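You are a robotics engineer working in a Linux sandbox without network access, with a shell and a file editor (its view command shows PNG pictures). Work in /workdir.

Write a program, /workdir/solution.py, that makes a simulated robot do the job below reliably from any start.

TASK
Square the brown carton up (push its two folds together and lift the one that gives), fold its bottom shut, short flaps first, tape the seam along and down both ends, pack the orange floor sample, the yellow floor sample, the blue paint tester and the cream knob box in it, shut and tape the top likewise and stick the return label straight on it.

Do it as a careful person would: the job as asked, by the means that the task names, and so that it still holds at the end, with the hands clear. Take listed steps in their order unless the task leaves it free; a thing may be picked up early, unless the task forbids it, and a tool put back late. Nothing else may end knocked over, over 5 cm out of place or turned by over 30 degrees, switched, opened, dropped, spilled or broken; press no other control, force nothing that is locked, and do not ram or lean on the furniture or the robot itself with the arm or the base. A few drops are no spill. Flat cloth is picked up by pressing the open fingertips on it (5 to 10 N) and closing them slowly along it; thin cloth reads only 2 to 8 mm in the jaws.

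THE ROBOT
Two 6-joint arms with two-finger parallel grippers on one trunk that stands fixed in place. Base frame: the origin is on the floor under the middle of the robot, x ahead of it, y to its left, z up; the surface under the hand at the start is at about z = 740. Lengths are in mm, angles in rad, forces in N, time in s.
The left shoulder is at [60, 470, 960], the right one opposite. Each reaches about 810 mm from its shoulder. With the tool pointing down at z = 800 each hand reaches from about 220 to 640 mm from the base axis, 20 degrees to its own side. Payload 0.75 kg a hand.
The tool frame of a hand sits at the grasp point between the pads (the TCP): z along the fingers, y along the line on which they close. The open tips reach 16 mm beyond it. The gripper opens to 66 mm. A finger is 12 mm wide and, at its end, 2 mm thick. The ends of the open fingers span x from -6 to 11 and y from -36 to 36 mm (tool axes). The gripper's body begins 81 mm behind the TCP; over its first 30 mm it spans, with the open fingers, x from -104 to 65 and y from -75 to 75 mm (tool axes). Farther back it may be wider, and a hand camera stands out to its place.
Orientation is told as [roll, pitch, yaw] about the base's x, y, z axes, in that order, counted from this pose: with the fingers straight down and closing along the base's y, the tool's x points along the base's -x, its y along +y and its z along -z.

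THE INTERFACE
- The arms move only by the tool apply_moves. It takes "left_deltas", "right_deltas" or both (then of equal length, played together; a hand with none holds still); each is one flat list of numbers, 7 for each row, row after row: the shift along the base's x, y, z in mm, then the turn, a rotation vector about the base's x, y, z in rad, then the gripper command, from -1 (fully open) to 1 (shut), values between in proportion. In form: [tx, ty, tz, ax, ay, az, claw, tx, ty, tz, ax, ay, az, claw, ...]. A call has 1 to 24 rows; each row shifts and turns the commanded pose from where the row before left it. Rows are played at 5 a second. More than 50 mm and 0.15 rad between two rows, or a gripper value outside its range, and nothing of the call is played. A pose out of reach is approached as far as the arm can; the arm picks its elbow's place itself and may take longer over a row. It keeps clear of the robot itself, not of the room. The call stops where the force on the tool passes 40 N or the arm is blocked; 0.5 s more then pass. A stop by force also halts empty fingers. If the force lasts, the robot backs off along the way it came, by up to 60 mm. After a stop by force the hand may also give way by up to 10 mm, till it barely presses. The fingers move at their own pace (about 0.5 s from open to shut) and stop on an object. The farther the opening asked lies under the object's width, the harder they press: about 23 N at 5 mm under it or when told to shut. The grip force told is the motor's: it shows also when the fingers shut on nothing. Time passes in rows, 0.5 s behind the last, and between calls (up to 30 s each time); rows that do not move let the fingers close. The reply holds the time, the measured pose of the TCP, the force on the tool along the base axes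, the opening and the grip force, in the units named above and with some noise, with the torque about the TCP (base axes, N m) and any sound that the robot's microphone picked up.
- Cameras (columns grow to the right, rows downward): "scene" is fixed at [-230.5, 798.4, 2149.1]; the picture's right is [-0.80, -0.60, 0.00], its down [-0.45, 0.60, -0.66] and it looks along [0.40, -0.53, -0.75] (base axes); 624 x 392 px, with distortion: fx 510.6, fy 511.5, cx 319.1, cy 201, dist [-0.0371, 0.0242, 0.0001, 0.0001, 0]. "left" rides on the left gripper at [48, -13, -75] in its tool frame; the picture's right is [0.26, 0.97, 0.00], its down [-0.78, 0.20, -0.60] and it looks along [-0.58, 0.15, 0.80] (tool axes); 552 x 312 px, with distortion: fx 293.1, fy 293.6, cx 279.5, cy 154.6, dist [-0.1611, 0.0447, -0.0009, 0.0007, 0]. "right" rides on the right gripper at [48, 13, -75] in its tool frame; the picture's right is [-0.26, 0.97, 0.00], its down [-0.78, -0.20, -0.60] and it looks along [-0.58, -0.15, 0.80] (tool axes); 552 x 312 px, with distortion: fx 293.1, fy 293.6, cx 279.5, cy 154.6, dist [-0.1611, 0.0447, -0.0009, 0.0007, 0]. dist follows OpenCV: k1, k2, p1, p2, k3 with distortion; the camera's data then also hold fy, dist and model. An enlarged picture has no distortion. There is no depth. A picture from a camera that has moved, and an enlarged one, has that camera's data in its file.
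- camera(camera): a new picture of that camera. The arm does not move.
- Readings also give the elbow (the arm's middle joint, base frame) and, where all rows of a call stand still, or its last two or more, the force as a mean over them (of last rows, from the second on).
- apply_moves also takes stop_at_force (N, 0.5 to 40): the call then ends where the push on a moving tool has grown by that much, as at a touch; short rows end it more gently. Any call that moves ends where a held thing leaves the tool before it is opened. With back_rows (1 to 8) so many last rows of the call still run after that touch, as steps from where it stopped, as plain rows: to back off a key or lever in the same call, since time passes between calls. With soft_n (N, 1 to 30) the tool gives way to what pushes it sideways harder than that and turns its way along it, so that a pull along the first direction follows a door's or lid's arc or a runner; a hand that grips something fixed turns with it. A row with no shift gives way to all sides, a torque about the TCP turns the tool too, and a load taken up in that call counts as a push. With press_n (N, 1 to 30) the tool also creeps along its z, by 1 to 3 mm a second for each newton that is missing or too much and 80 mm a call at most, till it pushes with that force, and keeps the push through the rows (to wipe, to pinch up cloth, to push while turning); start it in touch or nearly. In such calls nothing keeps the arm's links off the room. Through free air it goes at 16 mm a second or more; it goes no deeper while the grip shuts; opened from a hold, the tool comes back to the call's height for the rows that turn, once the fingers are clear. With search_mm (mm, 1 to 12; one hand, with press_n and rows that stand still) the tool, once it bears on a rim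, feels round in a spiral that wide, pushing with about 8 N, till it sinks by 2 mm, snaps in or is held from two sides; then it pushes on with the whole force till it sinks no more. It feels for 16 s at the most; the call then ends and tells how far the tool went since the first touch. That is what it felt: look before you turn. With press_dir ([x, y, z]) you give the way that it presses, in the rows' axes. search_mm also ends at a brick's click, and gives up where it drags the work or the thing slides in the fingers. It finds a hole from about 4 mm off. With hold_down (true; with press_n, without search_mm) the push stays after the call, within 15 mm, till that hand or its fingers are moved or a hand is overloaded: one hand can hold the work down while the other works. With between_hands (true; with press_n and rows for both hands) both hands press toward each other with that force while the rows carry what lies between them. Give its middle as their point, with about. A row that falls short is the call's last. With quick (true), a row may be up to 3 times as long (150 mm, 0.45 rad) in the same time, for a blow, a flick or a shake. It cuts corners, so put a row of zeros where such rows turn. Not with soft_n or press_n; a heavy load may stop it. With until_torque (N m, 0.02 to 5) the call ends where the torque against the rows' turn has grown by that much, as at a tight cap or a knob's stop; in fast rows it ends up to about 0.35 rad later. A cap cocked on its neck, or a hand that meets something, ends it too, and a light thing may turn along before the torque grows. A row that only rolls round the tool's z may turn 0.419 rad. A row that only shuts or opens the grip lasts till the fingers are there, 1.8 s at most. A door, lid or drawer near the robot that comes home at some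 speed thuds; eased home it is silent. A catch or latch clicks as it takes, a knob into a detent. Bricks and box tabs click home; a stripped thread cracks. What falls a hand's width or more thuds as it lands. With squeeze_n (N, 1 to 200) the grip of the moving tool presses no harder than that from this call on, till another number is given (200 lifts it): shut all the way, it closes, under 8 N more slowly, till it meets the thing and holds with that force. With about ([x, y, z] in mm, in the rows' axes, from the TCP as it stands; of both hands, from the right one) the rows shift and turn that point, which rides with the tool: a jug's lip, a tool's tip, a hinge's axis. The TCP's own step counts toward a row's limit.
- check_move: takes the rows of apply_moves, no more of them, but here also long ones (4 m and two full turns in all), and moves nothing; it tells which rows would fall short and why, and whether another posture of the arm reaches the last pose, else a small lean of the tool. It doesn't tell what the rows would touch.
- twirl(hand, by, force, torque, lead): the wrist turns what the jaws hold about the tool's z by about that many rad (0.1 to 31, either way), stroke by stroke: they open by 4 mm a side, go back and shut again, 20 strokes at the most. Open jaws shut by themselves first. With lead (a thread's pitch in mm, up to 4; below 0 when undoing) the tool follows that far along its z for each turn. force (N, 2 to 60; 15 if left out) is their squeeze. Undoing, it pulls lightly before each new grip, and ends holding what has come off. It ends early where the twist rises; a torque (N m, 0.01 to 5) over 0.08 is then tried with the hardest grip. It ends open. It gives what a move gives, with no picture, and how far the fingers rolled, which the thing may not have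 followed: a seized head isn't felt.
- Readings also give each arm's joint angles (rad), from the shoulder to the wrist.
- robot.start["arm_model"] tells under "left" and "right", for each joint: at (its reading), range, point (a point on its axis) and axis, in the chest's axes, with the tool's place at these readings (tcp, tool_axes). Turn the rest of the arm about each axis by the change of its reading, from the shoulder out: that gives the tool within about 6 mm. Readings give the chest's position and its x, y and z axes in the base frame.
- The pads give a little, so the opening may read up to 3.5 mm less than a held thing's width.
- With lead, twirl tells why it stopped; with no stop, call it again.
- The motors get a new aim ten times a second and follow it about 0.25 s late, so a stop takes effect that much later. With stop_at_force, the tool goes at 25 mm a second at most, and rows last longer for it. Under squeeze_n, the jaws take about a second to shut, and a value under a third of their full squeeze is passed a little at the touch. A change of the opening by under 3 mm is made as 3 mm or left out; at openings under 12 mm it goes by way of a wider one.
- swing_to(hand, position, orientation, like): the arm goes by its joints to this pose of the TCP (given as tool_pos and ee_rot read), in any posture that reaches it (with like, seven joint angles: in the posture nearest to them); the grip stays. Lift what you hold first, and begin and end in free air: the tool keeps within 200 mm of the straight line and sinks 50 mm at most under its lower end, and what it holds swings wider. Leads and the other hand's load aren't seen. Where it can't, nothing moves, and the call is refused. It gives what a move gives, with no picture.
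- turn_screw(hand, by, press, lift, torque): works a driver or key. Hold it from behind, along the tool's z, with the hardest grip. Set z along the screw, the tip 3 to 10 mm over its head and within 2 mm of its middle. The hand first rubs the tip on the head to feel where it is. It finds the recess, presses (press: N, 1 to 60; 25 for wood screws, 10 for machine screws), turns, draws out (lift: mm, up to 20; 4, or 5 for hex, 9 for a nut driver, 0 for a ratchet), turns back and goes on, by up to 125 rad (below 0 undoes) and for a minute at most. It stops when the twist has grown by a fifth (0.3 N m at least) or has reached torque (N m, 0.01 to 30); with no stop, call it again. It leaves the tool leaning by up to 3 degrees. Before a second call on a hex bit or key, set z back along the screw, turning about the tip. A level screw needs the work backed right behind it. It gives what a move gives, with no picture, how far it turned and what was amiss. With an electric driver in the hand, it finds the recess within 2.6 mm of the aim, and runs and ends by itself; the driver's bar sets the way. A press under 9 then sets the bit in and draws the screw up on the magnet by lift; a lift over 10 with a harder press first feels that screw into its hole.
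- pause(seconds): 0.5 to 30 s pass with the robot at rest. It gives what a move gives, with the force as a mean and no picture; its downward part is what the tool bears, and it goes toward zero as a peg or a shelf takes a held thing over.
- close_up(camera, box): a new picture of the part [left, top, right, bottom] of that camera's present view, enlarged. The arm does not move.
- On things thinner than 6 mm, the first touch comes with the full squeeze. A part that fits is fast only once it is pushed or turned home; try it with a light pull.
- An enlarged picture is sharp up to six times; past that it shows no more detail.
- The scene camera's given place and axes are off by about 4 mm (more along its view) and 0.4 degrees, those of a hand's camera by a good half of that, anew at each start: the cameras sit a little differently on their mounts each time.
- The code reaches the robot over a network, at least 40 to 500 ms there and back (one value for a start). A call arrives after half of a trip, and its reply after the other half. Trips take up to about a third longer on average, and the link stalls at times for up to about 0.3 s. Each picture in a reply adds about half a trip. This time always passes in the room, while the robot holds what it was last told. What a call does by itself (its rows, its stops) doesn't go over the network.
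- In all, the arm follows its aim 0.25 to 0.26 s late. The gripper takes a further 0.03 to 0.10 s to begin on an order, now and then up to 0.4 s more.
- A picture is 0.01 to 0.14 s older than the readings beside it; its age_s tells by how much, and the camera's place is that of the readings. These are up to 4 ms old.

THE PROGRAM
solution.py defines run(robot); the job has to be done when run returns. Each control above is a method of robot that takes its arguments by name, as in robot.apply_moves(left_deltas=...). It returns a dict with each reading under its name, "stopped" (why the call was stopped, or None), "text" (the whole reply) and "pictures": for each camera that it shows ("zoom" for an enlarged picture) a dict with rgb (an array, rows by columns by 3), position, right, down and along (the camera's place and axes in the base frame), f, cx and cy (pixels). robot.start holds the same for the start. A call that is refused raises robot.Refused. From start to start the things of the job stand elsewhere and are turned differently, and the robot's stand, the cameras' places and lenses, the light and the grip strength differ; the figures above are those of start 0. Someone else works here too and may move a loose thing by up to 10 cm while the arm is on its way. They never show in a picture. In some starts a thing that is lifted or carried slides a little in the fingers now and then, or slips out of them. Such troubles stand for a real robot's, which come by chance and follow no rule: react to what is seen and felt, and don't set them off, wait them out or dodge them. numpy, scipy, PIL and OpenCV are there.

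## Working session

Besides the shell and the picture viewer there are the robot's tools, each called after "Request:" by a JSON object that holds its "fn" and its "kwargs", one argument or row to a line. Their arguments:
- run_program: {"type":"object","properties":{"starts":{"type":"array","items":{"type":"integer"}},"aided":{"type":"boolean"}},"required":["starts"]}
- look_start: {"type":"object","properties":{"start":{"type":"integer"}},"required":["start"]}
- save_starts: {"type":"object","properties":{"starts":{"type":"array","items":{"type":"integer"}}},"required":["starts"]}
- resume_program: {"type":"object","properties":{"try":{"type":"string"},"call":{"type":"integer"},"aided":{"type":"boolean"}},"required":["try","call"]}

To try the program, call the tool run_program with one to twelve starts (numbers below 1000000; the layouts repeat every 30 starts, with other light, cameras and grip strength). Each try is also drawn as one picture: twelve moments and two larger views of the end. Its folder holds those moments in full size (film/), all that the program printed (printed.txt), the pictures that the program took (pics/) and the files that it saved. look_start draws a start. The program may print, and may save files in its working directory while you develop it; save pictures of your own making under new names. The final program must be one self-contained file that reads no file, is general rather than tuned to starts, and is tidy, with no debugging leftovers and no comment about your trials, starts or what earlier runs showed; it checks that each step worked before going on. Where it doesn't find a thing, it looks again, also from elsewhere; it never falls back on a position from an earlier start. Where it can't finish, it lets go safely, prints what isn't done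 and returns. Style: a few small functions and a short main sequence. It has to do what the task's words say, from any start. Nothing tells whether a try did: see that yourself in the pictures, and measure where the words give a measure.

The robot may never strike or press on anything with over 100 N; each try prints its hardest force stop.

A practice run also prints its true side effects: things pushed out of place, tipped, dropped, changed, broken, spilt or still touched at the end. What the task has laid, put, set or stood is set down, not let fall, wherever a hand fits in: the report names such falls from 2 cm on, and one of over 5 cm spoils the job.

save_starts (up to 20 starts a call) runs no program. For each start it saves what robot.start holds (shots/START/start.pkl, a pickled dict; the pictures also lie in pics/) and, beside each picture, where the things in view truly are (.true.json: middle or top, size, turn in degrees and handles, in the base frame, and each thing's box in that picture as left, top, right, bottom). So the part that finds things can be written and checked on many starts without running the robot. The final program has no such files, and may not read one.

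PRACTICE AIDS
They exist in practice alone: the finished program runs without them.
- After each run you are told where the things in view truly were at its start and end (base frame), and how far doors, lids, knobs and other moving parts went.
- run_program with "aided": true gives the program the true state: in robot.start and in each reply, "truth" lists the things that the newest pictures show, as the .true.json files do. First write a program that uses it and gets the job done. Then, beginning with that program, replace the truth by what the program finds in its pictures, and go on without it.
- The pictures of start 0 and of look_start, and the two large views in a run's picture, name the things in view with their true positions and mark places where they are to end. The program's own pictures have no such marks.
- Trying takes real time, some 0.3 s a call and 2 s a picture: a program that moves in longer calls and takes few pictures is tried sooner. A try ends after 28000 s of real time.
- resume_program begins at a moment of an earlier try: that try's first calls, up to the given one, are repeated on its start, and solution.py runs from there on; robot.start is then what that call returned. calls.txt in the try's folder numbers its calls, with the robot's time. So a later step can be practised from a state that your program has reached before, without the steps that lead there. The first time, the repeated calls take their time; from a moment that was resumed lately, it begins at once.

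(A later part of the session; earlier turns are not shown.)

```bash
cd /workdir; cat src/1_poses.py src/2_solids.py src/3_sight.py
```

```text
"""Erects a flat carton, tapes its bottom, packs four things in it, tapes its top and labels it.

Lengths are in mm, angles in degrees, forces in N; a pose is a 4 x 4 matrix.
"""
import re
from contextlib import suppress
from copy import copy
from itertools import islice, product

import cv2
import numpy as np
from scipy.spatial.transform import Rotation

LEFT, RIGHT = HANDS = "left", "right"
SIDE = {LEFT: 1, RIGHT: -1}
TABLE = 740.0
OPEN = 66.0


class Trouble(Exception):
    """Something did not work."""


# ---------------------------------------------------------------- poses

def shift(x=0.0, y=0.0, z=0.0):
    pose = np.eye(4)
    pose[:3, 3] = x, y, z
    return pose


def turn(axis, degrees):
    i, j = {"x": (1, 2), "y": (2, 0), "z": (0, 1)}[axis]
    c, s = np.cos(np.radians(degrees)), np.sin(np.radians(degrees))
    pose = np.eye(4)
    pose[i, i], pose[i, j], pose[j, i], pose[j, j] = c, -s, s, c
    return pose


def sincos(degrees):
    return np.sin(np.radians(degrees)), np.cos(np.radians(degrees))


def pose_of(position, rotation):
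    pose = shift(*position)
    pose[:3, :3] = rotation
    return pose


def on_table(x, y, yaw):
    return shift(x, y, TABLE) @ turn("z", yaw)


def yaw_of(pose):
    return np.degrees(np.arctan2(pose[1, 0], pose[0, 0]))


def inverse(pose):
    return pose_of(-pose[:3, :3].T @ pose[:3, 3], pose[:3, :3].T)


def apply(pose, points):
    return np.asarray(points, float) @ pose[:3, :3].T + pose[:3, 3]


def step_between(a, b):
    """Shift and rotation vector (rad), in the base's axes, that lead from pose a to pose b."""
    return np.r_[b[:3, 3] - a[:3, 3], Rotation.from_matrix(b[:3, :3] @ a[:3, :3].T).as_rotvec()]


def stepped(pose, step):
    return pose_of(pose[:3, 3] + step[:3], Rotation.from_rotvec(step[3:]).as_matrix() @ pose[:3, :3])


def nudge(values):
    """The pose of a small shift (mm) and turn (degrees)."""
    return pose_of(values[:3], Rotation.from_rotvec(values[3:], degrees=True).as_matrix())


def lean(azimuth, tilt, roll=0.0):
    """Fingers tilted from straight down toward an azimuth; with no roll they are side by side."""
    return turn("z", azimuth) @ turn("y", 180 - tilt) @ turn("z", roll)


def tip_at(point, attitude, side=0.0):
    """Tool pose that puts the fingertips' middle, or the spot `side` mm along their line, on a point."""
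    return shift(*point) @ attitude @ shift(-2, -side, -16)


# ---------------------------------------------------------------- kinematics

UPPER_ARM, FOREARM, WRIST, CRANK = 305.85, 300.0, 199.8, 11.22
JOINT_LOW = np.array([-168, -98, 8, -168, -99, -167])
JOINT_HIGH = np.array([168, 64, 172, 168, 120, 167])
FRICTION_LAG = np.array([0.17, 0.55, 0.4, 0.2, 0.22, 0.2])
STIFFNESS = np.array([78, 250, 240, 30, 85, 20]) * 1000


def shoulder(hand):
    return np.array([60, 470 * SIDE[hand], 960.0])


def links(hand, q):
    """Poses of the upper arm, the forearm and the tool at these joint angles."""
    upper = shift(*shoulder(hand)) @ turn("z", q[0]) @ turn("y", q[1] + CRANK)
    fore = upper @ shift(z=UPPER_ARM) @ turn("y", q[2] - CRANK) @ turn("z", q[3])
    return upper, fore, fore @ shift(z=FOREARM) @ turn("y", q[4]) @ turn("z", q[5]) @ shift(z=WRIST)


def posture(hand, pose, near=None):
    """Joint angles for a tool pose, with the wrist bent forward or as in a posture nearby."""
    w = apply(pose, [0, 0, -WRIST]) - shoulder(hand)
    d = min(np.linalg.norm(w), UPPER_ARM + FOREARM - 1e-6)
    bend = 180 - np.degrees(np.arccos((UPPER_ARM**2 + FOREARM**2 - d * d) / (2 * UPPER_ARM * FOREARM)))
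    rise = np.arccos((UPPER_ARM**2 + d * d - FOREARM**2) / (2 * UPPER_ARM * d))
    q0, q1 = np.degrees([np.arctan2(w[1], w[0]), np.arctan2(np.hypot(w[0], w[1]), w[2]) - rise])
    m = (turn("z", q0) @ turn("y", q1 + bend)).T @ pose
    wrist = np.arctan2(m[1, 2], m[0, 2]), np.arccos(np.clip(m[2, 2], -1, 1)), np.arctan2(m[2, 1], -m[2, 0])
    q = np.array([q0, q1 - CRANK, bend + CRANK, *np.degrees(wrist)])
    flipped = np.r_[q[:3], q[3] % 360 - 180, -q[4], q[5] % 360 - 180]
    return q if near is None or np.abs(q - near).sum() <= np.abs(flipped - near).sum() else flipped


def deflection(hand, q, force, point):
    """Degrees by which the joints' aims must lead for a point of the tool to exert a force."""
    if not np.any(force):
        return np.zeros(6)
    spots = np.array([apply(links(hand, q + np.degrees(1e-4) * way)[2], point) for way in np.eye(7, 6)])
    return np.degrees((spots[:6] - spots[6]) @ force / 1e-4 / STIFFNESS)


def joint_room(q):
    """Degrees to the nearest joint limit; a nearly straight elbow or wrist counts as one."""
    return min((q - JOINT_LOW).min(), (JOINT_HIGH - q).min(), q[2] - CRANK - 12, q[4] - 4)


# ---------------------------------------------------------------- solids: boxes, each a pose scaled to the unit cube

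def block(low, high):
    low, high = np.array(low, float), np.array(high, float)
    return shift(*(low + high) / 2) @ np.diag([*np.abs(high - low) / 2, 1])


def upright(x, y, length, width, low, high):
    return block([x - length / 2, y - width / 2, low], [x + length / 2, y + width / 2, high])


def halves(solids):
    return np.linalg.norm(solids[:, :3, :3], axis=1)


def corners(solids):
    signs = np.array([[x, y, z, 1] for x in (-1, 1) for y in (-1, 1) for z in (-1, 1)])
    return (signs @ solids.transpose(0, 2, 1))[..., :3].reshape(-1, 3)


def gaps(points, solids):
    """The distance of each point from each solid; below zero inside."""
    half = halves(solids)[:, None]
    outside = np.abs((points - solids[:, None, :3, 3]) @ (solids[:, :3, :3] / half)) - half
    return np.linalg.norm(np.maximum(outside, 0), axis=2) + np.minimum(outside.max(2), 0)


def hidden(points, eye, solids, margin):
    """Which points the solids, grown by a margin, hide from an eye."""
    inverses = np.linalg.inv(solids)
    half = 1 + margin / halves(solids)[:, None]
    start = (inverses[:, :3, :3] @ eye + inverses[:, :3, 3])[:, None]
    ray = (points - eye) @ inverses[:, :3, :3].transpose(0, 2, 1) + 1e-9
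    one, other = (-half - start) / ray, (half - start) / ray
    enter, leave = np.minimum(one, other).max(2), np.maximum(one, other).min(2)
    return ((enter < leave) & (enter > 0) & (enter < 1 - 1.5 / np.linalg.norm(points - eye, axis=1))).any(0)


class Outline:
    """Samples along the edges of solids, but for flush joints. A round solid has rings on its top instead,
    for which `rounds` gives the shares of its width."""

    def __init__(self, solids, spacing, rounds=()):
        owners, places = [], []
        for number, half in enumerate(halves(solids)):
            if number in rounds:
                count = int(np.pi * half[0] / spacing) * 2
                pairs = [[[*np.multiply(share, sincos(360 * k / count + ahead)), 1] for ahead in (0, 2)]
                         for share in rounds[number] for k in range(count)]
            else:
                pairs = [[np.roll([along + ahead / half[axis], a, b], axis) for ahead in (0, 1)]
                         for axis in np.flatnonzero(half > 5) for a in (-1, 1) for b in (-1, 1)
                         for along in np.linspace(-1, 1, 2 * max(2, int(2 * half[axis] / spacing)) + 1)[1::2]]
            owners += [number] * len(pairs)
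            places += pairs
        self.owners, self.places = np.array(owners), np.array(places).transpose(1, 0, 2)
        keep = (gaps(self.on(solids)[0], solids) < 0.4).sum(0) == 1
        self.owners, self.places = self.owners[keep], self.places[:, keep]

    def on(self, solids):
        """The samples, and for each a point a little further along its edge."""
        return np.einsum("nij,knj->kni", solids[self.owners, :3, :3], self.places) + solids[self.owners, :3, 3]


def samples(solids, spacing):
    return Outline(solids, spacing).on(solids)[0]


def apart(solids, others):
    return gaps(samples(solids, 12), others).min()


def hand_solids(hand, opening):
    """The gripper in its tool frame: twelve slices of the fingers, then rail, body and cameras."""
    solids = []
    for front, back in ((16, 8), (8, -4), (-4, -20), (-20, -38), (-38, -55), (-55, -81)):
        flare = min((16 - (front + back) / 2) / 71, 1)
        solids += [block([-4 - 18 * flare, side * opening / 2, front],
                         [8 + 19 * flare, side * (opening / 2 + 2 + 26 * flare), back]) for side in (1, -1)]
    return np.array(solids + [upright(-5, 0, 60, 150, -105, -81), upright(0, 0, 70, 70, -215, -105),
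                              upright(-85, 0, 46, 44, -140, -83), upright(-50, 0, 40, 44, -140, -115),
                              upright(50, -13 * SIDE[hand], 30, 28, -92, -62)])


def arm_solids(hand, q, gripper):
    upper, fore, tool = links(hand, q)
    return np.array([*tool @ gripper, fore @ upright(0, 0, 56, 56, 0, FOREARM),
                     upper @ upright(0, 0, 70, 70, 0, UPPER_ARM)])


FURNITURE = np.array([block([250, -900, 700], [950, 600, TABLE]), block([-200, -700, 500], [175, 700, 822])])
BENCH = block([260, -560, TABLE], [790, 400, TABLE + 75])


# ---------------------------------------------------------------- the things

class Thing:
    """Boxes that follow from a few values: x, y and yaw on a base, then the angles of any joints."""

    def __init__(self, name, boxes=(), rounds=(), colour=None, turning=90, weight=0.8, values=(0, 0, 0)):
        self.name, self.boxes, self.rounds, self.colour, self.turning = name, np.array(boxes), rounds, colour, turning
        self.weight, self.values, self.base = weight, np.array(values, float), shift(z=TABLE)

    def shape(self, joints):
        return self.boxes

    def pose(self, values=None):
        x, y, yaw = (self.values if values is None else values)[:3]
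        return self.base @ shift(x, y) @ turn("z", yaw)

    def solids(self, values=None):
        return self.pose(values) @ self.shape((self.values if values is None else values)[3:])


class Carton(Thing):
    """The carton: x runs across the seam, y along it. Lying, its open end faces -x; standing, upward.

    Its joints are the angle between its walls, then the near, right, far and left flap of that end.
    """

    def __init__(self):
        super().__init__("carton", values=(0, 0, 0, 2, 0, 0, 0, 0))
        self.pitch, self.sealed = 0, False

    def shape(self, joints):
        wall, *flaps = joints
        sin, cos = sincos(wall)
        solids, corner = [], turn("y", self.pitch) @ turn("z", -90) @ shift(-110 - 80 * cos, 0, -80 * sin)
        for k, flap in enumerate(flaps):
            length, hinge, bend = (160, 47, 180 - wall) if k % 2 else (220, 50.5, wall)
            solids += [corner @ block([0, -hinge, -3], [length, hinge, 0])]
            solids += [corner @ shift(y=end * hinge) @ turn("x", end * angle)
                       @ block([3, 0, -3], [length - 3, end * 80, 0]) for end, angle in ((-1, flap), (1, 90 * self.sealed))]
            corner = corner @ shift(length) @ turn("y", -bend)
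        return shift(z=self.height(wall)) @ np.array(solids)

    def covers(self, points):
        """Whether it lies flat under these points."""
        return self.values[3] < 10 and (np.abs(apply(inverse(self.pose()), points)[:, :2]) < [125, 180]).all()

    def height(self, wall=90):
        """Of its middle above the table."""
        return (53.5 if self.sealed else 130.5) if self.pitch else 3 + 80 * sincos(wall)[0]


def make_things():
    """The label on its feeder, the tape gun (hub, roll, roller, handle) and the goods, as they are packed."""
    return [Thing("label", [upright(0, 0, 114, 76, 74.4, 75), upright(30, 0, 110, 117, 0, 72.5)], (), "white", 60),
            Thing("tape gun", [upright(0, 0, 74.5, 74.5, 50, 55), upright(0, 0, 107, 107, 5, 54),
                               upright(103, -59.5, 23, 23, 3, 55), upright(-124, -27, 130, 18, 10, 46)], {0: [1], 1: [1], 2: [1]}, "red", weight=3),
            Thing("orange sample", [upright(0, 0, 100, 50, 0, 20)], (), "orange"),
            Thing("yellow sample", [upright(0, 0, 120, 48, 0, 20)], (), "yellow"),
            Thing("knob box", [upright(0, 0, 70, 45, 0, 38)], (), "white"),
            Thing("paint tester", [upright(0, 0, 54, 54, 0, 41)], {0: [0.83, 1]}, "blue", 0)]


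# ---------------------------------------------------------------- pictures

def grid(*axes):
    return np.stack(np.meshgrid(*axes, indexing="ij"), -1).reshape(-1, len(axes))


def span(reach, step):
    return np.arange(-(reach // step), reach // step + 1) * step


def normals_of(pixels):
    tangent = pixels[1] - pixels[0]
    return tangent[..., ::-1] * [1, -1] / (np.linalg.norm(tangent, axis=-1, keepdims=True) + 1e-9)


def contrast(slopes, normals):
    """How clearly an edge with these normals shows in the colour slopes."""
    across = ((slopes[..., :3] * normals[..., :1] + slopes[..., 3:] * normals[..., 1:])**2).sum(-1)
    return np.maximum(np.sqrt(across) - 1.5 * np.sqrt(np.abs((slopes**2).sum(-1) - across)), 0)


class View:
    """A picture with its camera, and the parts of the robot that stand in its way."""

    def __init__(self, picture):
        axes = np.column_stack([picture["right"], picture["down"], picture["along"]])
        self.pose = self.told = pose_of(picture["position"], Rotation.from_matrix(axes).as_matrix())
        self.rgb, self.blockers = np.array(picture["rgb"]), np.zeros((0, 4, 4))
        self.focus = np.array([picture["f"], picture.get("fy", picture["f"])])
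        self.centre = np.array([picture["cx"], picture["cy"]])
        self.bend = picture.get("dist", np.zeros(5))
        self.size = np.array(self.rgb.shape[1::-1])
        tone = cv2.GaussianBlur(np.log(self.rgb.astype(np.float32) + 25), (0, 0), 0.7)
        self.slopes = np.dstack([cv2.Sobel(tone, -1, 1, 0), cv2.Sobel(tone, -1, 0, 1)]) / 8

    def project(self, points, pose=None):
        local = apply(inverse(self.pose if pose is None else pose), points)
        depth = np.maximum(local[..., 2], 1)
        x, y = np.clip(local[..., 0] / depth, -3, 3), np.clip(local[..., 1] / depth, -3, 3)
        k1, k2, p1, p2, k3 = self.bend
        r = x * x + y * y
        return self.centre + self.focus * np.stack([x * k + 2 * p1 * x * y + p2 * (r + 2 * x * x),
                                                    y * k + 2 * p2 * x * y + p1 * (r + 2 * y * y)], -1)

    def scale(self, point):
        """Pixels to the millimetre."""
        return self.focus[0] / np.linalg.norm(point - self.pose[:3, 3])

    def frames(self, pixels):
        return ((pixels > 3) & (pixels < self.size - 4)).all(-1)

    def shows(self, points, solids=()):
        seen = self.frames(self.project(points))
        for obstacles, margin in ((self.pose @ self.blockers, 2.0), (solids, -0.2)):
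            if len(obstacles) and seen.any():
                seen[seen] = ~hidden(points[seen], self.pose[:3, 3], obstacles, margin)
        return seen

    def at(self, image, pixels):
        columns, rows = np.moveaxis(np.clip(np.rint(pixels), 0, self.size - 1).astype(int), -1, 0)
        return image[rows, columns]

    def edges(self, slack):
        """For eight directions, how surely an edge runs within some pixels: from 0 to 1."""
        strength = [contrast(self.slopes, np.float32(sincos(90 - 22.5 * k))) for k in range(8)]
        wide = cv2.dilate(np.dstack(strength), np.ones((2 * int(slack) + 1,) * 2, np.uint8))
        wide = cv2.GaussianBlur(wide, (0, 0), 0.5 + slack / 3)
        return wide / (wide + 0.04)

    def support(self, edges, pixels):
        """How much better than chance rows of projected samples lie on edges."""
        normals = normals_of(pixels)
        bins = np.rint(np.arctan2(normals[..., 1], normals[..., 0]) * 8 / np.pi).astype(int) % 8
        columns, rows = np.moveaxis(np.clip(np.rint(pixels[0]), 0, self.size - 1).astype(int), -1, 0)
        return ((edges[rows, columns, bins] - 0.2) * self.frames(pixels[0])).sum(-1)

    def match(self, points, solids, reach):
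        """The samples in sight, their normals, the nearest clear edge point along each, and its weight."""
        seen = self.shows(points[0], solids)
        pixels = self.project(points[:, seen])
        normals, steps = normals_of(pixels), span(reach + 1, 0.5)
        if not seen.any():
            return seen, normals, pixels[0], np.zeros(0)
        line = pixels[0][:, None] + steps[:, None] * normals[:, None]
        lines = np.float32([line + k * normals[:, None, ::-1] * [1, -1] for k in (-1.5, 0, 1.5)])
        profile = sum(contrast(cv2.remap(self.slopes, one, None, cv2.INTER_LINEAR), normals[:, None]) for one in lines) / 3
        before, here, after = profile[:, :-2], profile[:, 1:-1], profile[:, 2:]
        clear = here / (here + 0.06) * (here >= before) * (here > after) * (here > 0.012)
        best = np.arange(len(line)), (clear * np.exp(-(steps[1:-1] / reach)**2)).argmax(1)
        peak = (after - before) / (2 * (2 * here - before - after) + 1e-6)
        offset = steps[1:-1][best[1]] + 0.5 * np.clip(peak[best], -1, 1)
        return seen, normals, pixels[0] + offset[:, None] * normals, clear[best]

    def tints(self, points):
        """Redness, yellowness and brightness at points, each against the table's; NaN where it is black."""
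        image = cv2.GaussianBlur(self.rgb.astype(np.float32), (0, 0), 0.8) + 8
        pixels = self.project(grid(range(300, 760, 10), range(-600, 400, 10), [TABLE]))
        wood = self.at(image, pixels[self.frames(pixels)])
        wood = wood[(wood[:, 0] > 1.25 * wood[:, 2]) & (wood[:, 0] > 58)]
        pixels = self.project(points)
        logs = np.log(self.at(image, pixels) / (np.median(wood, 0) if len(wood) > 30 else [172, 129, 90]))
        logs[~self.frames(pixels) | (logs.max(-1) < -1)] = np.nan
        red, green, blue = np.moveaxis(logs, -1, 0)
        return red - green, green - blue, green


COLOURS = {"white": lambda red, yellow, light: (abs(red + 0.28) < 0.14) & (yellow < -0.13) & (light > 0.15),
           "red": lambda red, yellow, light: (red > 0.45) & (yellow < 0.12),
           "blue": lambda red, yellow, light: red < -0.43,
           "yellow": lambda red, yellow, light: (yellow > 0.18) & (red < 0.03),
           "orange": lambda red, yellow, light: (red + 0.3 * np.maximum(light, 0) > 0.13) & (yellow > -0.1)}


def coloured(views, colour, points, solids=()):
    """For each point, the share of the views in which it has a colour."""
    votes, voters = 0.0, 0.3
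    for view in views:
        tints = view.tints(points)
        seen = np.isfinite(tints[0])
        if len(solids):
            seen &= ~hidden(points, view.pose[:3, 3], solids, 4.0)
        votes, voters = votes + (seen & COLOURS[colour](*tints)), voters + seen
    return votes / voters


# ---------------------------------------------------------------- fitting things to pictures

def solve(views, matches, outline, model, values, prior, spread, tolerance):
    """One robust Gauss-Newton step; the model gives the cameras' poses and the solids for its values."""
    def misfit(trial):
        poses, solids = model(trial)
        points = outline.on(solids)[0]
        return np.concatenate([((view.project(points[seen], pose) - targets) * normals).sum(1)
                               for view, pose, (seen, normals, targets, _) in zip(views, poses, matches)])

    errors, ways = misfit(values), np.diag(spread)[spread > 0]
    slopes = np.array([(misfit(values + 1e-3 * way) - errors) / 1e-3 for way in ways])
    weighted = slopes * np.concatenate([match[3] for match in matches]) / (1 + (errors / tolerance)**2)
    pull = (values - prior)[spread > 0] / spread[spread > 0]
    return values - np.linalg.solve(weighted @ slopes.T + np.eye(len(ways)), weighted @ errors + pull) @ ways


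def refine(views, outline, model, values, prior, spread, reaches, others=()):
    """Draws a model onto the nearest edges; gives its values and the share of its outline that lies on one."""
    for reach in reaches:
        poses, solids = model(values)
        for view, pose in zip(views, poses):
            view.pose = pose
        matches = [view.match(outline.on(solids), np.array([*solids, *others]), reach) for view in views]
        values = solve(views, matches, outline, model, values, prior, np.array(spread, float), reach / 3)
    weights = np.concatenate([match[3] for match in matches])
    return values, (weights > 0).sum() / (len(weights) + 5)


def sweep(views, thing, outline, reach, yaws, step, others):
    """The values, on a grid of places and yaws, at which a thing's outline fits the views best."""
    moves = grid(span(reach, step), span(reach, step), [0])
    edges = [view.edges(0.6 * step * view.scale(thing.pose()[:3, 3])) for view in views]
    best = -np.inf, thing.values
    for yaw in yaws:
        values = np.r_[thing.values[:2], thing.values[2] + yaw, thing.values[3:]]
        solids, scores = thing.solids(values), 0
        points = outline.on(solids)
        for view, edge in zip(views, edges):
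            seen = points[:, None, view.shows(points[0], np.array([*solids, *others]))]
            scores += view.support(edge, view.project(seen + (moves @ thing.base[:3, :3].T)[:, None]))
        values[:2] += moves[scores.argmax(), :2]
        best = max(best, (scores.max(), values), key=lambda entry: entry[0])
    return best[1]


def swing(views, thing, outline, joints, others):
    """Sets each joint, within its (low, high) range, to the angle that fits the views best."""
    edges = [view.edges(2 * view.scale(thing.pose()[:3, 3])) for view in views]

    def score(values):
        solids = thing.solids(values)
        points = outline.on(solids)
        return sum(view.support(edge, view.project(points[:, view.shows(points[0], np.array([*solids, *others]))]))
                   for view, edge in zip(views, edges))

    for k, (low, high) in joints.items():
        thing.values = max((np.r_[thing.values[:k], angle, thing.values[k + 1:]]
                            for angle in np.arange(low, high + 1, 3)), key=score)


def locate(views, thing, reach, turning, joints=None, others=(), step=5):
    """Fits a thing to the views, starting from its present values, and tells how well it fits (0 to 1)."""
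    joints = joints or {}
    size = np.linalg.norm(corners(thing.solids()) - thing.pose()[:3, 3], axis=1).max()
    pace = 1.4 * np.degrees(step / size)
    for _ in range(2 if joints else 1):
        outline = Outline(thing.solids(), size / 9, thing.rounds)
        thing.values = sweep(views, thing, outline, reach, span(turning, pace), step, others)
        if joints:
            swing(views, thing, outline, joints, others)
    thing.values = sweep(views, thing, outline, 1.5 * step, span(min(turning, pace), pace / 2), step / 3, others)
    spread = [10, 10, 10 if turning else 0] + [10 * (k in joints) for k in range(3, len(thing.values))]
    poses, outline = [view.pose for view in views], Outline(thing.solids(), size / 25, thing.rounds)
    thing.values, fit = refine(views, outline, lambda values: (poses, thing.solids(values)), thing.values,
                               thing.values, spread, (step + 1, 4, 3, 2, 1.5), others)
    return fit


def align(view, solids):
    """Turns and shifts a camera of unsure pose until it sees solids where they are."""
    outline, edges, start = Outline(solids, 8), view.edges(1), view.pose
    points = outline.on(solids)[:, ::2]
    points, moves = points[:, view.shows(points[0], solids)], grid(span(36, 2), span(36, 2))
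    scores = {roll: view.support(edges, view.project(points, start @ turn("z", roll))[:, None] + moves[:, None])
              for roll in span(6, 2)}
    roll = max(scores, key=lambda angle: scores[angle].max())
    right, down = np.degrees(moves[scores[roll].argmax()] / view.focus)
    return refine([view], outline, lambda values: ([start @ nudge(values)], solids), np.array([0, 0, 0, down, -right, roll]),
                  np.zeros(6), [12, 12, 12, 4, 4, 4], (8, 6, 5, 4, 3, 2, 1.5))[1]
```

```bash
cd /workdir; cat src/4_arms.py src/5_survey.py
```

```text
# ---------------------------------------------------------------- the arms

TIP = np.array([2, 0, 16.0])


class Arm:
    """One soft arm: what it reads, how far its joints read amiss, where it is meant to be, what it holds."""

    def __init__(self, hand, start):
        self.hand, self.side, self.reading = hand, SIDE[hand], start
        self.offset = np.zeros(6)
        self.mount = inverse(self.told()) @ View(start["pictures"][hand]).pose
        self.opening, self.contact = OPEN, TIP
        self.load, self.grasp = None, np.eye(4)
        self.outline = Outline(self.solids(self.joints()), 20)
        self.resume()

    def told(self):
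        rotation = Rotation.from_euler("xyz", self.reading[self.hand + "_ee_rot"]).as_matrix()
        return pose_of(self.reading[self.hand + "_tool_pos"], rotation) @ turn("y", 180)

    def joints(self):
        q = np.degrees(self.reading[self.hand + "_joint angles"])[[0, 1, 3, 4, 5, 6]]
        return q * [-self.side, 1, 1, -self.side, 1, -self.side] + self.offset

    def correction(self, q, offset):
        """What turns a pose as read at these joint readings into the true one."""
        return links(self.hand, q + offset)[2] @ inverse(links(self.hand, q)[2])

    def pose(self):
        return self.correction(self.joints() - self.offset, self.offset) @ self.told()

    def set_offset(self, offset):
        q = posture(self.hand, self.goal)
        self.goal, self.offset = links(self.hand, q - self.offset + offset)[2], offset

    def width(self):
        return self.reading[self.hand + "_gripper_width"]

    def held(self):
        """The solids of its load, in the tool's frame."""
        return inverse(self.grasp) @ self.load.boxes if self.load else np.zeros((0, 4, 4))

    def solids(self, q, opening=None):
        return arm_solids(self.hand, q, hand_solids(self.hand, self.opening if opening is None else opening))

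    def resume(self):
        """Takes the present pose for the goal, as the robot does after a stop."""
        self.goal, self.command = self.pose(), self.told()
        self.lead, self.force = np.zeros(6), np.zeros(3)

    def make_up(self):
        """Lets the next rows make up for what the hand is off its goal."""
        goal, here = (posture(self.hand, pose, self.joints()) for pose in (self.goal, self.pose()))
        self.lead = np.clip(self.lead + 4 * (goal - here), -FRICTION_LAG, FRICTION_LAG)
        self.command = stepped(self.command, step_between(self.goal, self.pose()))

    def rows(self, poses, forces):
        """Rows for a path, each joint led by its friction lag and by its give under the loads."""
        q, rows, self.trail = posture(self.hand, self.goal, self.joints()), [], []
        for pose, force in zip(poses, forces):
            before, q = q, posture(self.hand, pose, q)
            self.lead = np.clip(self.lead + 4 * (q - before), -FRICTION_LAG, FRICTION_LAG)
            give = deflection(self.hand, q, force, self.contact)
            if self.load:
                give += deflection(self.hand, q, [0, 0, self.load.weight], self.held()[:, :3, 3].mean(0))
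            aim = np.clip(q - self.offset + self.lead + give, JOINT_LOW, JOINT_HIGH)
            row = step_between(self.command, links(self.hand, aim)[2])
            row /= max(1, np.linalg.norm(row[:3]) / 49, np.linalg.norm(row[3:]) / 0.148)
            rows += [*row, 1 - 2 * self.opening / OPEN]
            self.command, self.goal, self.force = stepped(self.command, row), pose, force
            self.trail.append((self.command, pose))
        return [float(value) for value in rows]

    def clearance(self, postures, obstacles, opening=None):
        """At each posture, the least gap between the obstacles and the arm with what it holds."""
        gripper = hand_solids(self.hand, opening or max(self.opening, self.width()))
        load = samples(self.held(), 20) if self.load and not opening else np.zeros((0, 3))
        result = []
        for q in postures:
            points = np.r_[self.outline.on(arm_solids(self.hand, q, gripper))[0], apply(links(self.hand, q)[2], load)]
            rough = gaps(points[::8], obstacles).min(1)
            result.append(gaps(points, obstacles[rough < rough.min() + 60]).min())
        return np.array(result)


def rest_pose(arm):
    return tip_at([300, 400 * arm.side, 1060], lean(0, 20))


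class Cell:
    """The robot and what is known of the things before it."""

    def __init__(self, robot):
        self.robot, self.reply = robot, robot.start
        self.arms = self.left, self.right = [Arm(hand, robot.start) for hand in HANDS]
        self.carton, self.things, self.unexplored, self.reserved = Carton(), [], [BENCH], WORK_AREA
        self.label, self.gun, *self.goods = make_things()
        self.droop = self.gun_width = 0
        self.wall = min(-610, corners(self.right.solids(self.right.joints()))[:, 1].min() - 40)
        self.scene, self.errors = View(robot.start["pictures"]["scene"]), np.zeros((5, 6))

    def solids(self, but=()):
        """Of the things that lie on the bench."""
        but = [*but, self.left.load, self.right.load]
        return np.array([solid for thing in self.things if thing not in but for solid in thing.solids()]).reshape(-1, 4, 4)

    def fixtures(self, but=()):
        return np.array([FURNITURE[1], block([-200, self.wall - 100, 500], [950, self.wall, 1800]),
                         *self.unexplored, *self.solids(but)])

    def obstacles(self, arm, but=()):
        other = self.right if arm is self.left else self.left
        return np.array([FURNITURE[0], *self.fixtures(but), *other.solids(other.joints()), *other.pose() @ other.held()])

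    def take(self, reply):
        self.reply = self.left.reading = self.right.reading = reply

    def move(self, paths, step=30.0, free=True, wait=0, push=None, **options):
        """Takes each arm through its poses. `free` says that they end touching nothing firm; `push` gives for
        an arm the force that it exerts at each pose, or at all of them. Tells whether a sought touch came."""
        forces = {arm: np.broadcast_to((push or {}).get(arm, arm.force), (len(paths[arm]), 3)) for arm in paths}
        poses, pushes = {arm: [arm.goal] for arm in paths}, {arm: [arm.force] for arm in paths}
        for i, targets in enumerate(zip(*paths.values())):
            steps = {arm: step_between(poses[arm][-1], target) for arm, target in zip(paths, targets)}
            count = 1 + int(max(max(np.linalg.norm(s[:3]) / step, np.linalg.norm(s[3:]) / 0.11,
                                    np.linalg.norm(forces[arm][i] - pushes[arm][-1]) / 2.5) for arm, s in steps.items()))
            for arm in paths:
                poses[arm] += [stepped(poses[arm][-1], steps[arm] * (k + 1) / count) for k in range(count)]
                pushes[arm] += list(np.linspace(pushes[arm][-1], forces[arm][i], count + 1)[1:])
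        for arm in paths:
            poses[arm], pushes[arm] = (rows[arm][1:] + rows[arm][-1:] * wait for rows in (poses, pushes))
        if self.play(poses, pushes, options):
            return True
        for arm in paths if free else ():
            arm.make_up()
        return False

    def play(self, poses, pushes, options):
        """Plays a row for each pose, and goes on where a row fell a little short. Tells whether a sought touch came."""
        done = 0
        while done < max(map(len, poses.values())):
            deltas = {arm.hand + "_deltas": arm.rows(poses[arm][done:done + 24], pushes[arm][done:done + 24]) for arm in poses}
            try:
                self.take(self.robot.apply_moves(**deltas, **options))
            except self.robot.Refused as refusal:
                self.reply = {**self.reply, "stopped": str(refusal)}
            row, short = min(re.findall(r"\(row (\d+): [^\n]*?short by ([\d.]+) mm", self.reply["text"]), default=(24, 0))
            if self.reply["stopped"] or float(short) > 20:
                for arm in poses:
                    arm.resume()
                if self.reply["stopped"] and "stop_at_force" in options:
                    return True
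                raise Trouble(f"a move was stopped ({self.reply['stopped'] or 'out of reach'})")
            for arm in poses if short else ():
                arm.command, arm.goal = arm.trail[int(row) - 1]
                arm.make_up()
            done += int(row)
        return False

    def go(self, arm, *poses, push=None, **options):
        return self.move({arm: list(poses)}, push=None if push is None else {arm: push}, **options)

    def settle(self, poses, step=30.0):
        """Takes arms to poses in free air and corrects until the readings agree."""
        for _ in range(3):
            self.move({arm: [pose] for arm, pose in poses.items()}, step=step)
            if max(np.linalg.norm((arm.pose() - pose)[:3, 3]) for arm, pose in poses.items()) < 1.5:
                break

    def grip(self, openings, **options):
        for arm, opening in openings.items():
            arm.opening = opening
        self.move({arm: [arm.goal] for arm in openings}, wait=3, free=False, **options)

    def room(self, arm, poses, but=(), opening=None):
        """The least of the gaps (mm) and of the joints' rooms (half degrees) at these poses."""
        postures = [posture(arm.hand, pose) for pose in poses]
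        joints = 2 * min(map(joint_room, postures))
        return joints if joints < 0 else min(joints, arm.clearance(postures, self.fixtures(but), opening).min())

    def routes(self, arm, pose, but=()):
        """Ways by the joints to a pose, the most direct first, each with the mm by which it comes too near anything."""
        obstacles, ends = self.obstacles(arm, but), (arm.goal, pose)
        rooms = arm.clearance([posture(arm.hand, end) for end in ends], obstacles)
        for via in ([], [rest_pose(arm)]):
            for lifts in (0, 0), (0, 80), (80, 0), (80, 80), (0, 180), (180, 0), (180, 180), (280, 280):
                first, last = (shift(z=0.7 * lift) @ end @ shift(z=-0.3 * lift) for lift, end in zip(lifts, ends))
                stops = ([posture(arm.hand, stop, arm.joints()) for stop in (arm.goal, first)]
                         + [posture(arm.hand, stop) for stop in (*via, last, pose)])
                way = [q for a, b in zip(stops, stops[1:])
                       for q in np.linspace(a, b, int(np.ceil(np.abs(b - a) / [3, 3, 4, 6, 5, 6]).max()) + 1)[1:]]
                path = np.array([*(links(arm.hand, q)[2] for q in way), pose])
                need = np.min([np.minimum(room - 3 + 0.15 * np.linalg.norm((path - end)[:, :3, 3], axis=1), 25)
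                               for room, end in zip(rooms, ends)], 0)
                if all(np.abs(q - np.clip(q, JOINT_LOW, JOINT_HIGH)).max() < 8 and q[2] > CRANK + 1 for q in stops[2 - bool(lifts[0]):]):
                    yield path, np.max(need[:-1] - arm.clearance(way, obstacles), initial=0)

    def travel(self, arm, pose, but=(), step=36.0):
        best, lack = None, 12
        for path, short in self.routes(arm, pose, but):
            if short < lack:
                best, lack = path, short
            if lack == 0:
                break
        if best is None:
            raise Trouble(f"the {arm.hand} hand has no free way")
        self.go(arm, *best, step=step)

    def view(self, picture, arm=None):
        """A picture of the scene camera, or of the one on an arm, with its true pose."""
        blockers = np.concatenate([one.solids(one.joints(), one.width())[:12 if one is arm else None] for one in self.arms])
        view = View(picture)
        view.arm, view.joints = arm, arm and arm.joints() - arm.offset
        view.pose = self.camera_pose(view, self.errors)
        view.blockers = inverse(view.pose) @ blockers
        return view

    def camera_pose(self, view, errors):
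        """`errors` holds in five rows each arm's joint offsets, each hand camera's error and the scene camera's."""
        if view.arm is None:
            return self.scene.pose @ nudge(errors[4]) @ inverse(self.scene.pose) @ view.told
        k = self.arms.index(view.arm)
        return view.arm.correction(view.joints, errors[k]) @ view.told @ nudge(errors[2 + k])

    def hand_view(self, arm):
        return self.view(self.robot.camera(camera=arm.hand)["pictures"][arm.hand], arm)

    def scene_view(self, points):
        """An enlarged picture of the part of the scene that holds these points."""
        pixels = np.clip(self.scene.project(points), 0, self.scene.size - 1)
        box = [*np.maximum(pixels.min(0) - 12, 0), *np.minimum(pixels.max(0) + 12, self.scene.size)]
        return self.view(self.robot.close_up(camera="scene", box=[int(edge) for edge in box])["pictures"]["zoom"])

    def viewpoints(self, arm, target, distance, steepness=0.55, side=(0, 0, 1)):
        """Free poses, the easiest first, from which the hand's camera sees a point past the fingers, from one side."""
        sight = arm.mount[:3, :3] @ [0, -0.15, 0.99]
        attitudes = [lean(*angles) for angles in grid(range(-180, 180, 30), (0, 25, 50, 75), range(-135, 181, 45))]
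        poses = [shift(*target) @ attitude @ shift(*-arm.mount[:3, 3] - distance * sight)
                 for attitude in attitudes if attitude[:3, :3] @ sight @ side < -steepness]
        easy, obstacles = posture(arm.hand, rest_pose(arm)), self.obstacles(arm)
        options = [(posture(arm.hand, pose), pose) for pose in poses if 200 < pose[0, 3] < 620]
        for q, pose in sorted(options, key=lambda option: np.abs((option[0] - easy) * [2, 1, 1, 1, 1, 0.5]).sum()):
            if joint_room(q) > 10 and arm.clearance([q], obstacles) > 45:
                yield pose


# ---------------------------------------------------------------- finding the things

def rest(cell):
    """Takes both hands out of the way; the left one may have to wait for the right one."""
    with suppress(Trouble):
        cell.travel(cell.left, rest_pose(cell.left))
    for arm in reversed(cell.arms):
        cell.travel(arm, rest_pose(arm))


def step_aside(cell, points):
    """Parks the arms where they hide the fewest of these points from the scene camera."""
    for arm in cell.arms:
        poses = [tip_at([260, y * arm.side, z], lean(0, tilt))
                 for y, z, tilt in grid((380, 470, 600), (900, 1000, 1100), (10, 40, 70))]
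        options = [(hidden(points, cell.scene.pose[:3, 3], arm.solids(q), 10).sum(), k)
                   for k, q in enumerate(posture(arm.hand, pose) for pose in poses)
                   if joint_room(q) > 8 and arm.clearance([q], cell.obstacles(arm)) > 30]
        cell.travel(arm, poses[min(options)[1]])


def find_flat_carton(cell):
    """Searches the whole bench, with the scene camera or else with the hands' cameras; gives the view used."""
    carton = cell.carton
    step_aside(cell, grid(range(280, 600, 40), range(-280, 200, 40), [TABLE]))
    for arm in (None, *cell.arms):
        if arm:
            cell.travel(arm, next(cell.viewpoints(arm, [430, 0, TABLE], 420, 0.8)))
        view = cell.hand_view(arm) if arm else cell.scene_view(corners(BENCH[None]))
        carton.values[:3] = 430, -60, 10
        carton.values = sweep([view], carton, Outline(carton.solids(), 25), 200, span(90, 4), 10, ())
        if locate([view], carton, 15, 6) > (0.6 if arm else 0.75):
            return
    raise Trouble("the flat carton was not found")


def varied_views(cell, arm, count):
    """Pictures of the flat carton from postures that differ as much as they can."""
    target = apply(cell.carton.pose(), [0, 40 * arm.side, 0])
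    poses = list(cell.viewpoints(arm, target, 340))
    postures, chosen = np.array([posture(arm.hand, pose) for pose in poses]), [0]
    for _ in range(count - 1):
        chosen.append((np.abs(postures[:, None] - postures[chosen]) @ [2, 2, 2, 1, 1, 0.5]).min(1).argmax())
    views = []
    for k in sorted(chosen, key=lambda k: postures[k, 3] + 0.3 * postures[k, 5]):
        cell.travel(arm, poses[k])
        views.append(cell.hand_view(arm))
    cell.travel(arm, rest_pose(arm))
    return views


def calibrate(cell, views, things):
    """Finds the joints' offsets and the cameras' errors with which all views agree on the things."""
    shapes = [thing.shape(thing.values[3:]) for thing in things]
    starts = np.cumsum([0] + [len(shape) for shape in shapes])

    def model(values):
        solids = [on_table(*place) @ shape for place, shape in zip(values[30:].reshape(-1, 3), shapes)]
        return [cell.camera_pose(view, values[:30].reshape(5, 6)) for view in views], np.concatenate(solids)

    prior = np.r_[np.zeros(30), np.ravel([thing.values[:3] for thing in things])]
    spread = np.array(2 * [1, 0.6, 0.6, 2.5, 2.5, 2.5] + 2 * [1.8, 1.8, 4, 0.25, 0.25, 0.25]
                      + [4, 4, 8, 0.4, 0.4, 0.4] + len(things) * [30, 30, 5])
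    values = np.r_[cell.errors.ravel(), prior[30:]]
    solids = model(values)[1]
    outline = Outline(solids, 8, {start + k: thing.rounds[k] for start, thing in zip(starts, things) for k in thing.rounds})
    matches = [view.match(outline.on(solids), solids, 4) for view in views]
    for tolerance in (30, 10, 3, 1) if not cell.errors.any() else ():
        values = solve(views, matches, outline, model, values, prior, spread, tolerance)
    values, fit = refine(views, outline, model, values, prior, spread, (5, 4, 3, 2, 1.5))
    cell.errors = values[:30].reshape(5, 6)
    for arm, offset in zip(cell.arms, cell.errors):
        arm.set_offset(offset)
    for thing, place in zip(things, values[30:].reshape(-1, 3)):
        thing.values[:3] = place
    return fit


def candidates(views, thing, others):
    """The few places on the bench where the views show most of a thing's colour, and little of it around."""
    xs, ys, mark = np.arange(250, 800, 7), np.arange(-620, 480, 7), thing.boxes[0]
    share = coloured(views, thing.colour, grid(xs, ys, [TABLE + mark[2, 3] + mark[2, 2]]), others)
    near, wide = (cv2.GaussianBlur(share.reshape(len(xs), -1), (0, 0), mark[1, 1] / k) for k in (10, 3.5))
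    score = near - wide
    peaks = np.argwhere((score == cv2.dilate(score, np.ones((9, 9)))) & (score > 0.06))
    return [(xs[i], ys[j]) for i, j in sorted(peaks, key=lambda peak: -score[tuple(peak)])[:4]]


def likeness(views, thing, reach, turning, others):
    """Fits a thing to the three views that show it best, and tells how well its edges and its colour agree."""
    def top():
        return apply(thing.solids()[0], grid(span(0.7, 0.35), span(0.7, 0.35), [1]))

    points = np.r_[top(), corners(thing.solids())]
    views = sorted(views, key=lambda view: -view.shows(points, others).mean()**3 * view.scale(points[0]))[:3]
    fit = locate(views, thing, reach, turning, others=others, step=4)
    return fit * min(1, 2.5 * coloured(views, thing.colour, top(), others).mean())


def find(views, thing, carton, others):
    """Looks for a thing all over the bench; tells whether it is there."""
    best = 0.7, thing.values, thing.base
    for x, y in candidates(views, thing, others):
        thing.values, thing.base = np.array([x, y, 0.0]), shift(z=TABLE + 9 * carton.covers([[x, y, 0]]))
        fit = likeness(views, thing, 20, thing.turning, others)
        best = max(best, (fit, thing.values, thing.base), key=lambda entry: entry[0])
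    fit, thing.values, thing.base = best
    return fit > 0.7


def look(cell, arm, target, distance, attempt=0, side=None):
    """A picture of a point, from above or from a side; each further attempt takes it from elsewhere."""
    arm.opening = arm.opening if arm.load else OPEN
    options = cell.viewpoints(arm, target, distance, *() if side is None else (0.88, side))
    poses = list(islice(options, 12 * attempt + 1))
    if not poses:
        raise Trouble("there is nowhere to look from")
    cell.travel(arm, poses[-1])
    return cell.hand_view(arm)


def search(cell, thing, arms, views=()):
    """Finds a thing anywhere on the bench, with more and more pictures of where it was last seen and of the rest."""
    views, others, known = list(views), cell.solids([thing]), thing in cell.things
    spots = [thing.values[:2]] * known + [(430, 270), (450, -400), (640, 150), (640, -200), (400, 0)]
    for attempt, (x, y) in enumerate([*spots, *spots]):
        if views and (find(views, thing, cell.carton, others) or known and attempt == 1 and is_there(cell, thing, views, 0.85, 110)):
            return views
        arm = min(arms, key=lambda arm: -y * arm.side)
        if y * arm.side > -60:
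            with suppress(Trouble):
                views.append(look(cell, arm, [x, y, TABLE + 20], 340, attempt // len(spots)))
    raise Trouble(f"the {thing.name} was not found")


def is_there(cell, thing, views, least, reach=12):
    """Fits a thing to views of the place where it was last seen; it keeps its values if it is not there."""
    expected = thing.values
    others = cell.solids([other for other in cell.things if other.name == thing.name])
    there = locate(views, thing, reach, min(thing.turning, 8 + reach), others=others, step=4) > least
    thing.values = thing.values if there else expected
    return there


def survey(cell):
    """Calibrates arms and cameras on the flat carton, then finds everything else."""
    carton = cell.carton
    for _ in range(3):
        find_flat_carton(cell)
        views = [cell.scene_view(corners(BENCH[None]))]
        pictures = [view for arm in cell.arms for view in varied_views(cell, arm, 7)]
        views += [view for view in pictures if align(view, carton.solids()) > 0.6]
        if len(views) > 11 and calibrate(cell, views, [carton]) > 0.85:
            break
        cell.errors[:] = 0
    else:
        raise Trouble("the cameras could not be calibrated")
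    views += [look(cell, arm, [x, y * arm.side, TABLE], 380) for arm in cell.arms for x, y in ((640, 180), (450, 340))]
    cell.things = [carton]
    for thing in (cell.label, cell.gun, *cell.goods):
        views = search(cell, thing, cell.arms, views)
        cell.things.append(thing)
    cell.wall, cell.unexplored = min(cell.wall, cell.gun.values[1] - 180), []
    calibrate(cell, views, cell.things)


def watch_carton(cell, arms, joints, reach=30, turning=12):
    """Fits the carton, with these ranges of its joints, to fresh pictures; tells whether it fits them."""
    carton, views = cell.carton, [cell.hand_view(arm) for arm in cell.arms if arm not in arms]
    expected = carton.values
    for attempt in range(2):
        middle = apply(carton.pose(), [0, 0, carton.height(expected[3]) + 40 * bool(carton.pitch)])
        views += [look(cell, arm, middle, 420, attempt) for arm in arms]
        if attempt:
            views.append(cell.scene_view(corners(carton.solids())))
        if locate(views, carton, reach * (1 + 2 * attempt), turning * (1 + attempt), joints, cell.solids([carton])) > 0.75:
            return True
        carton.values = expected
    return False
```

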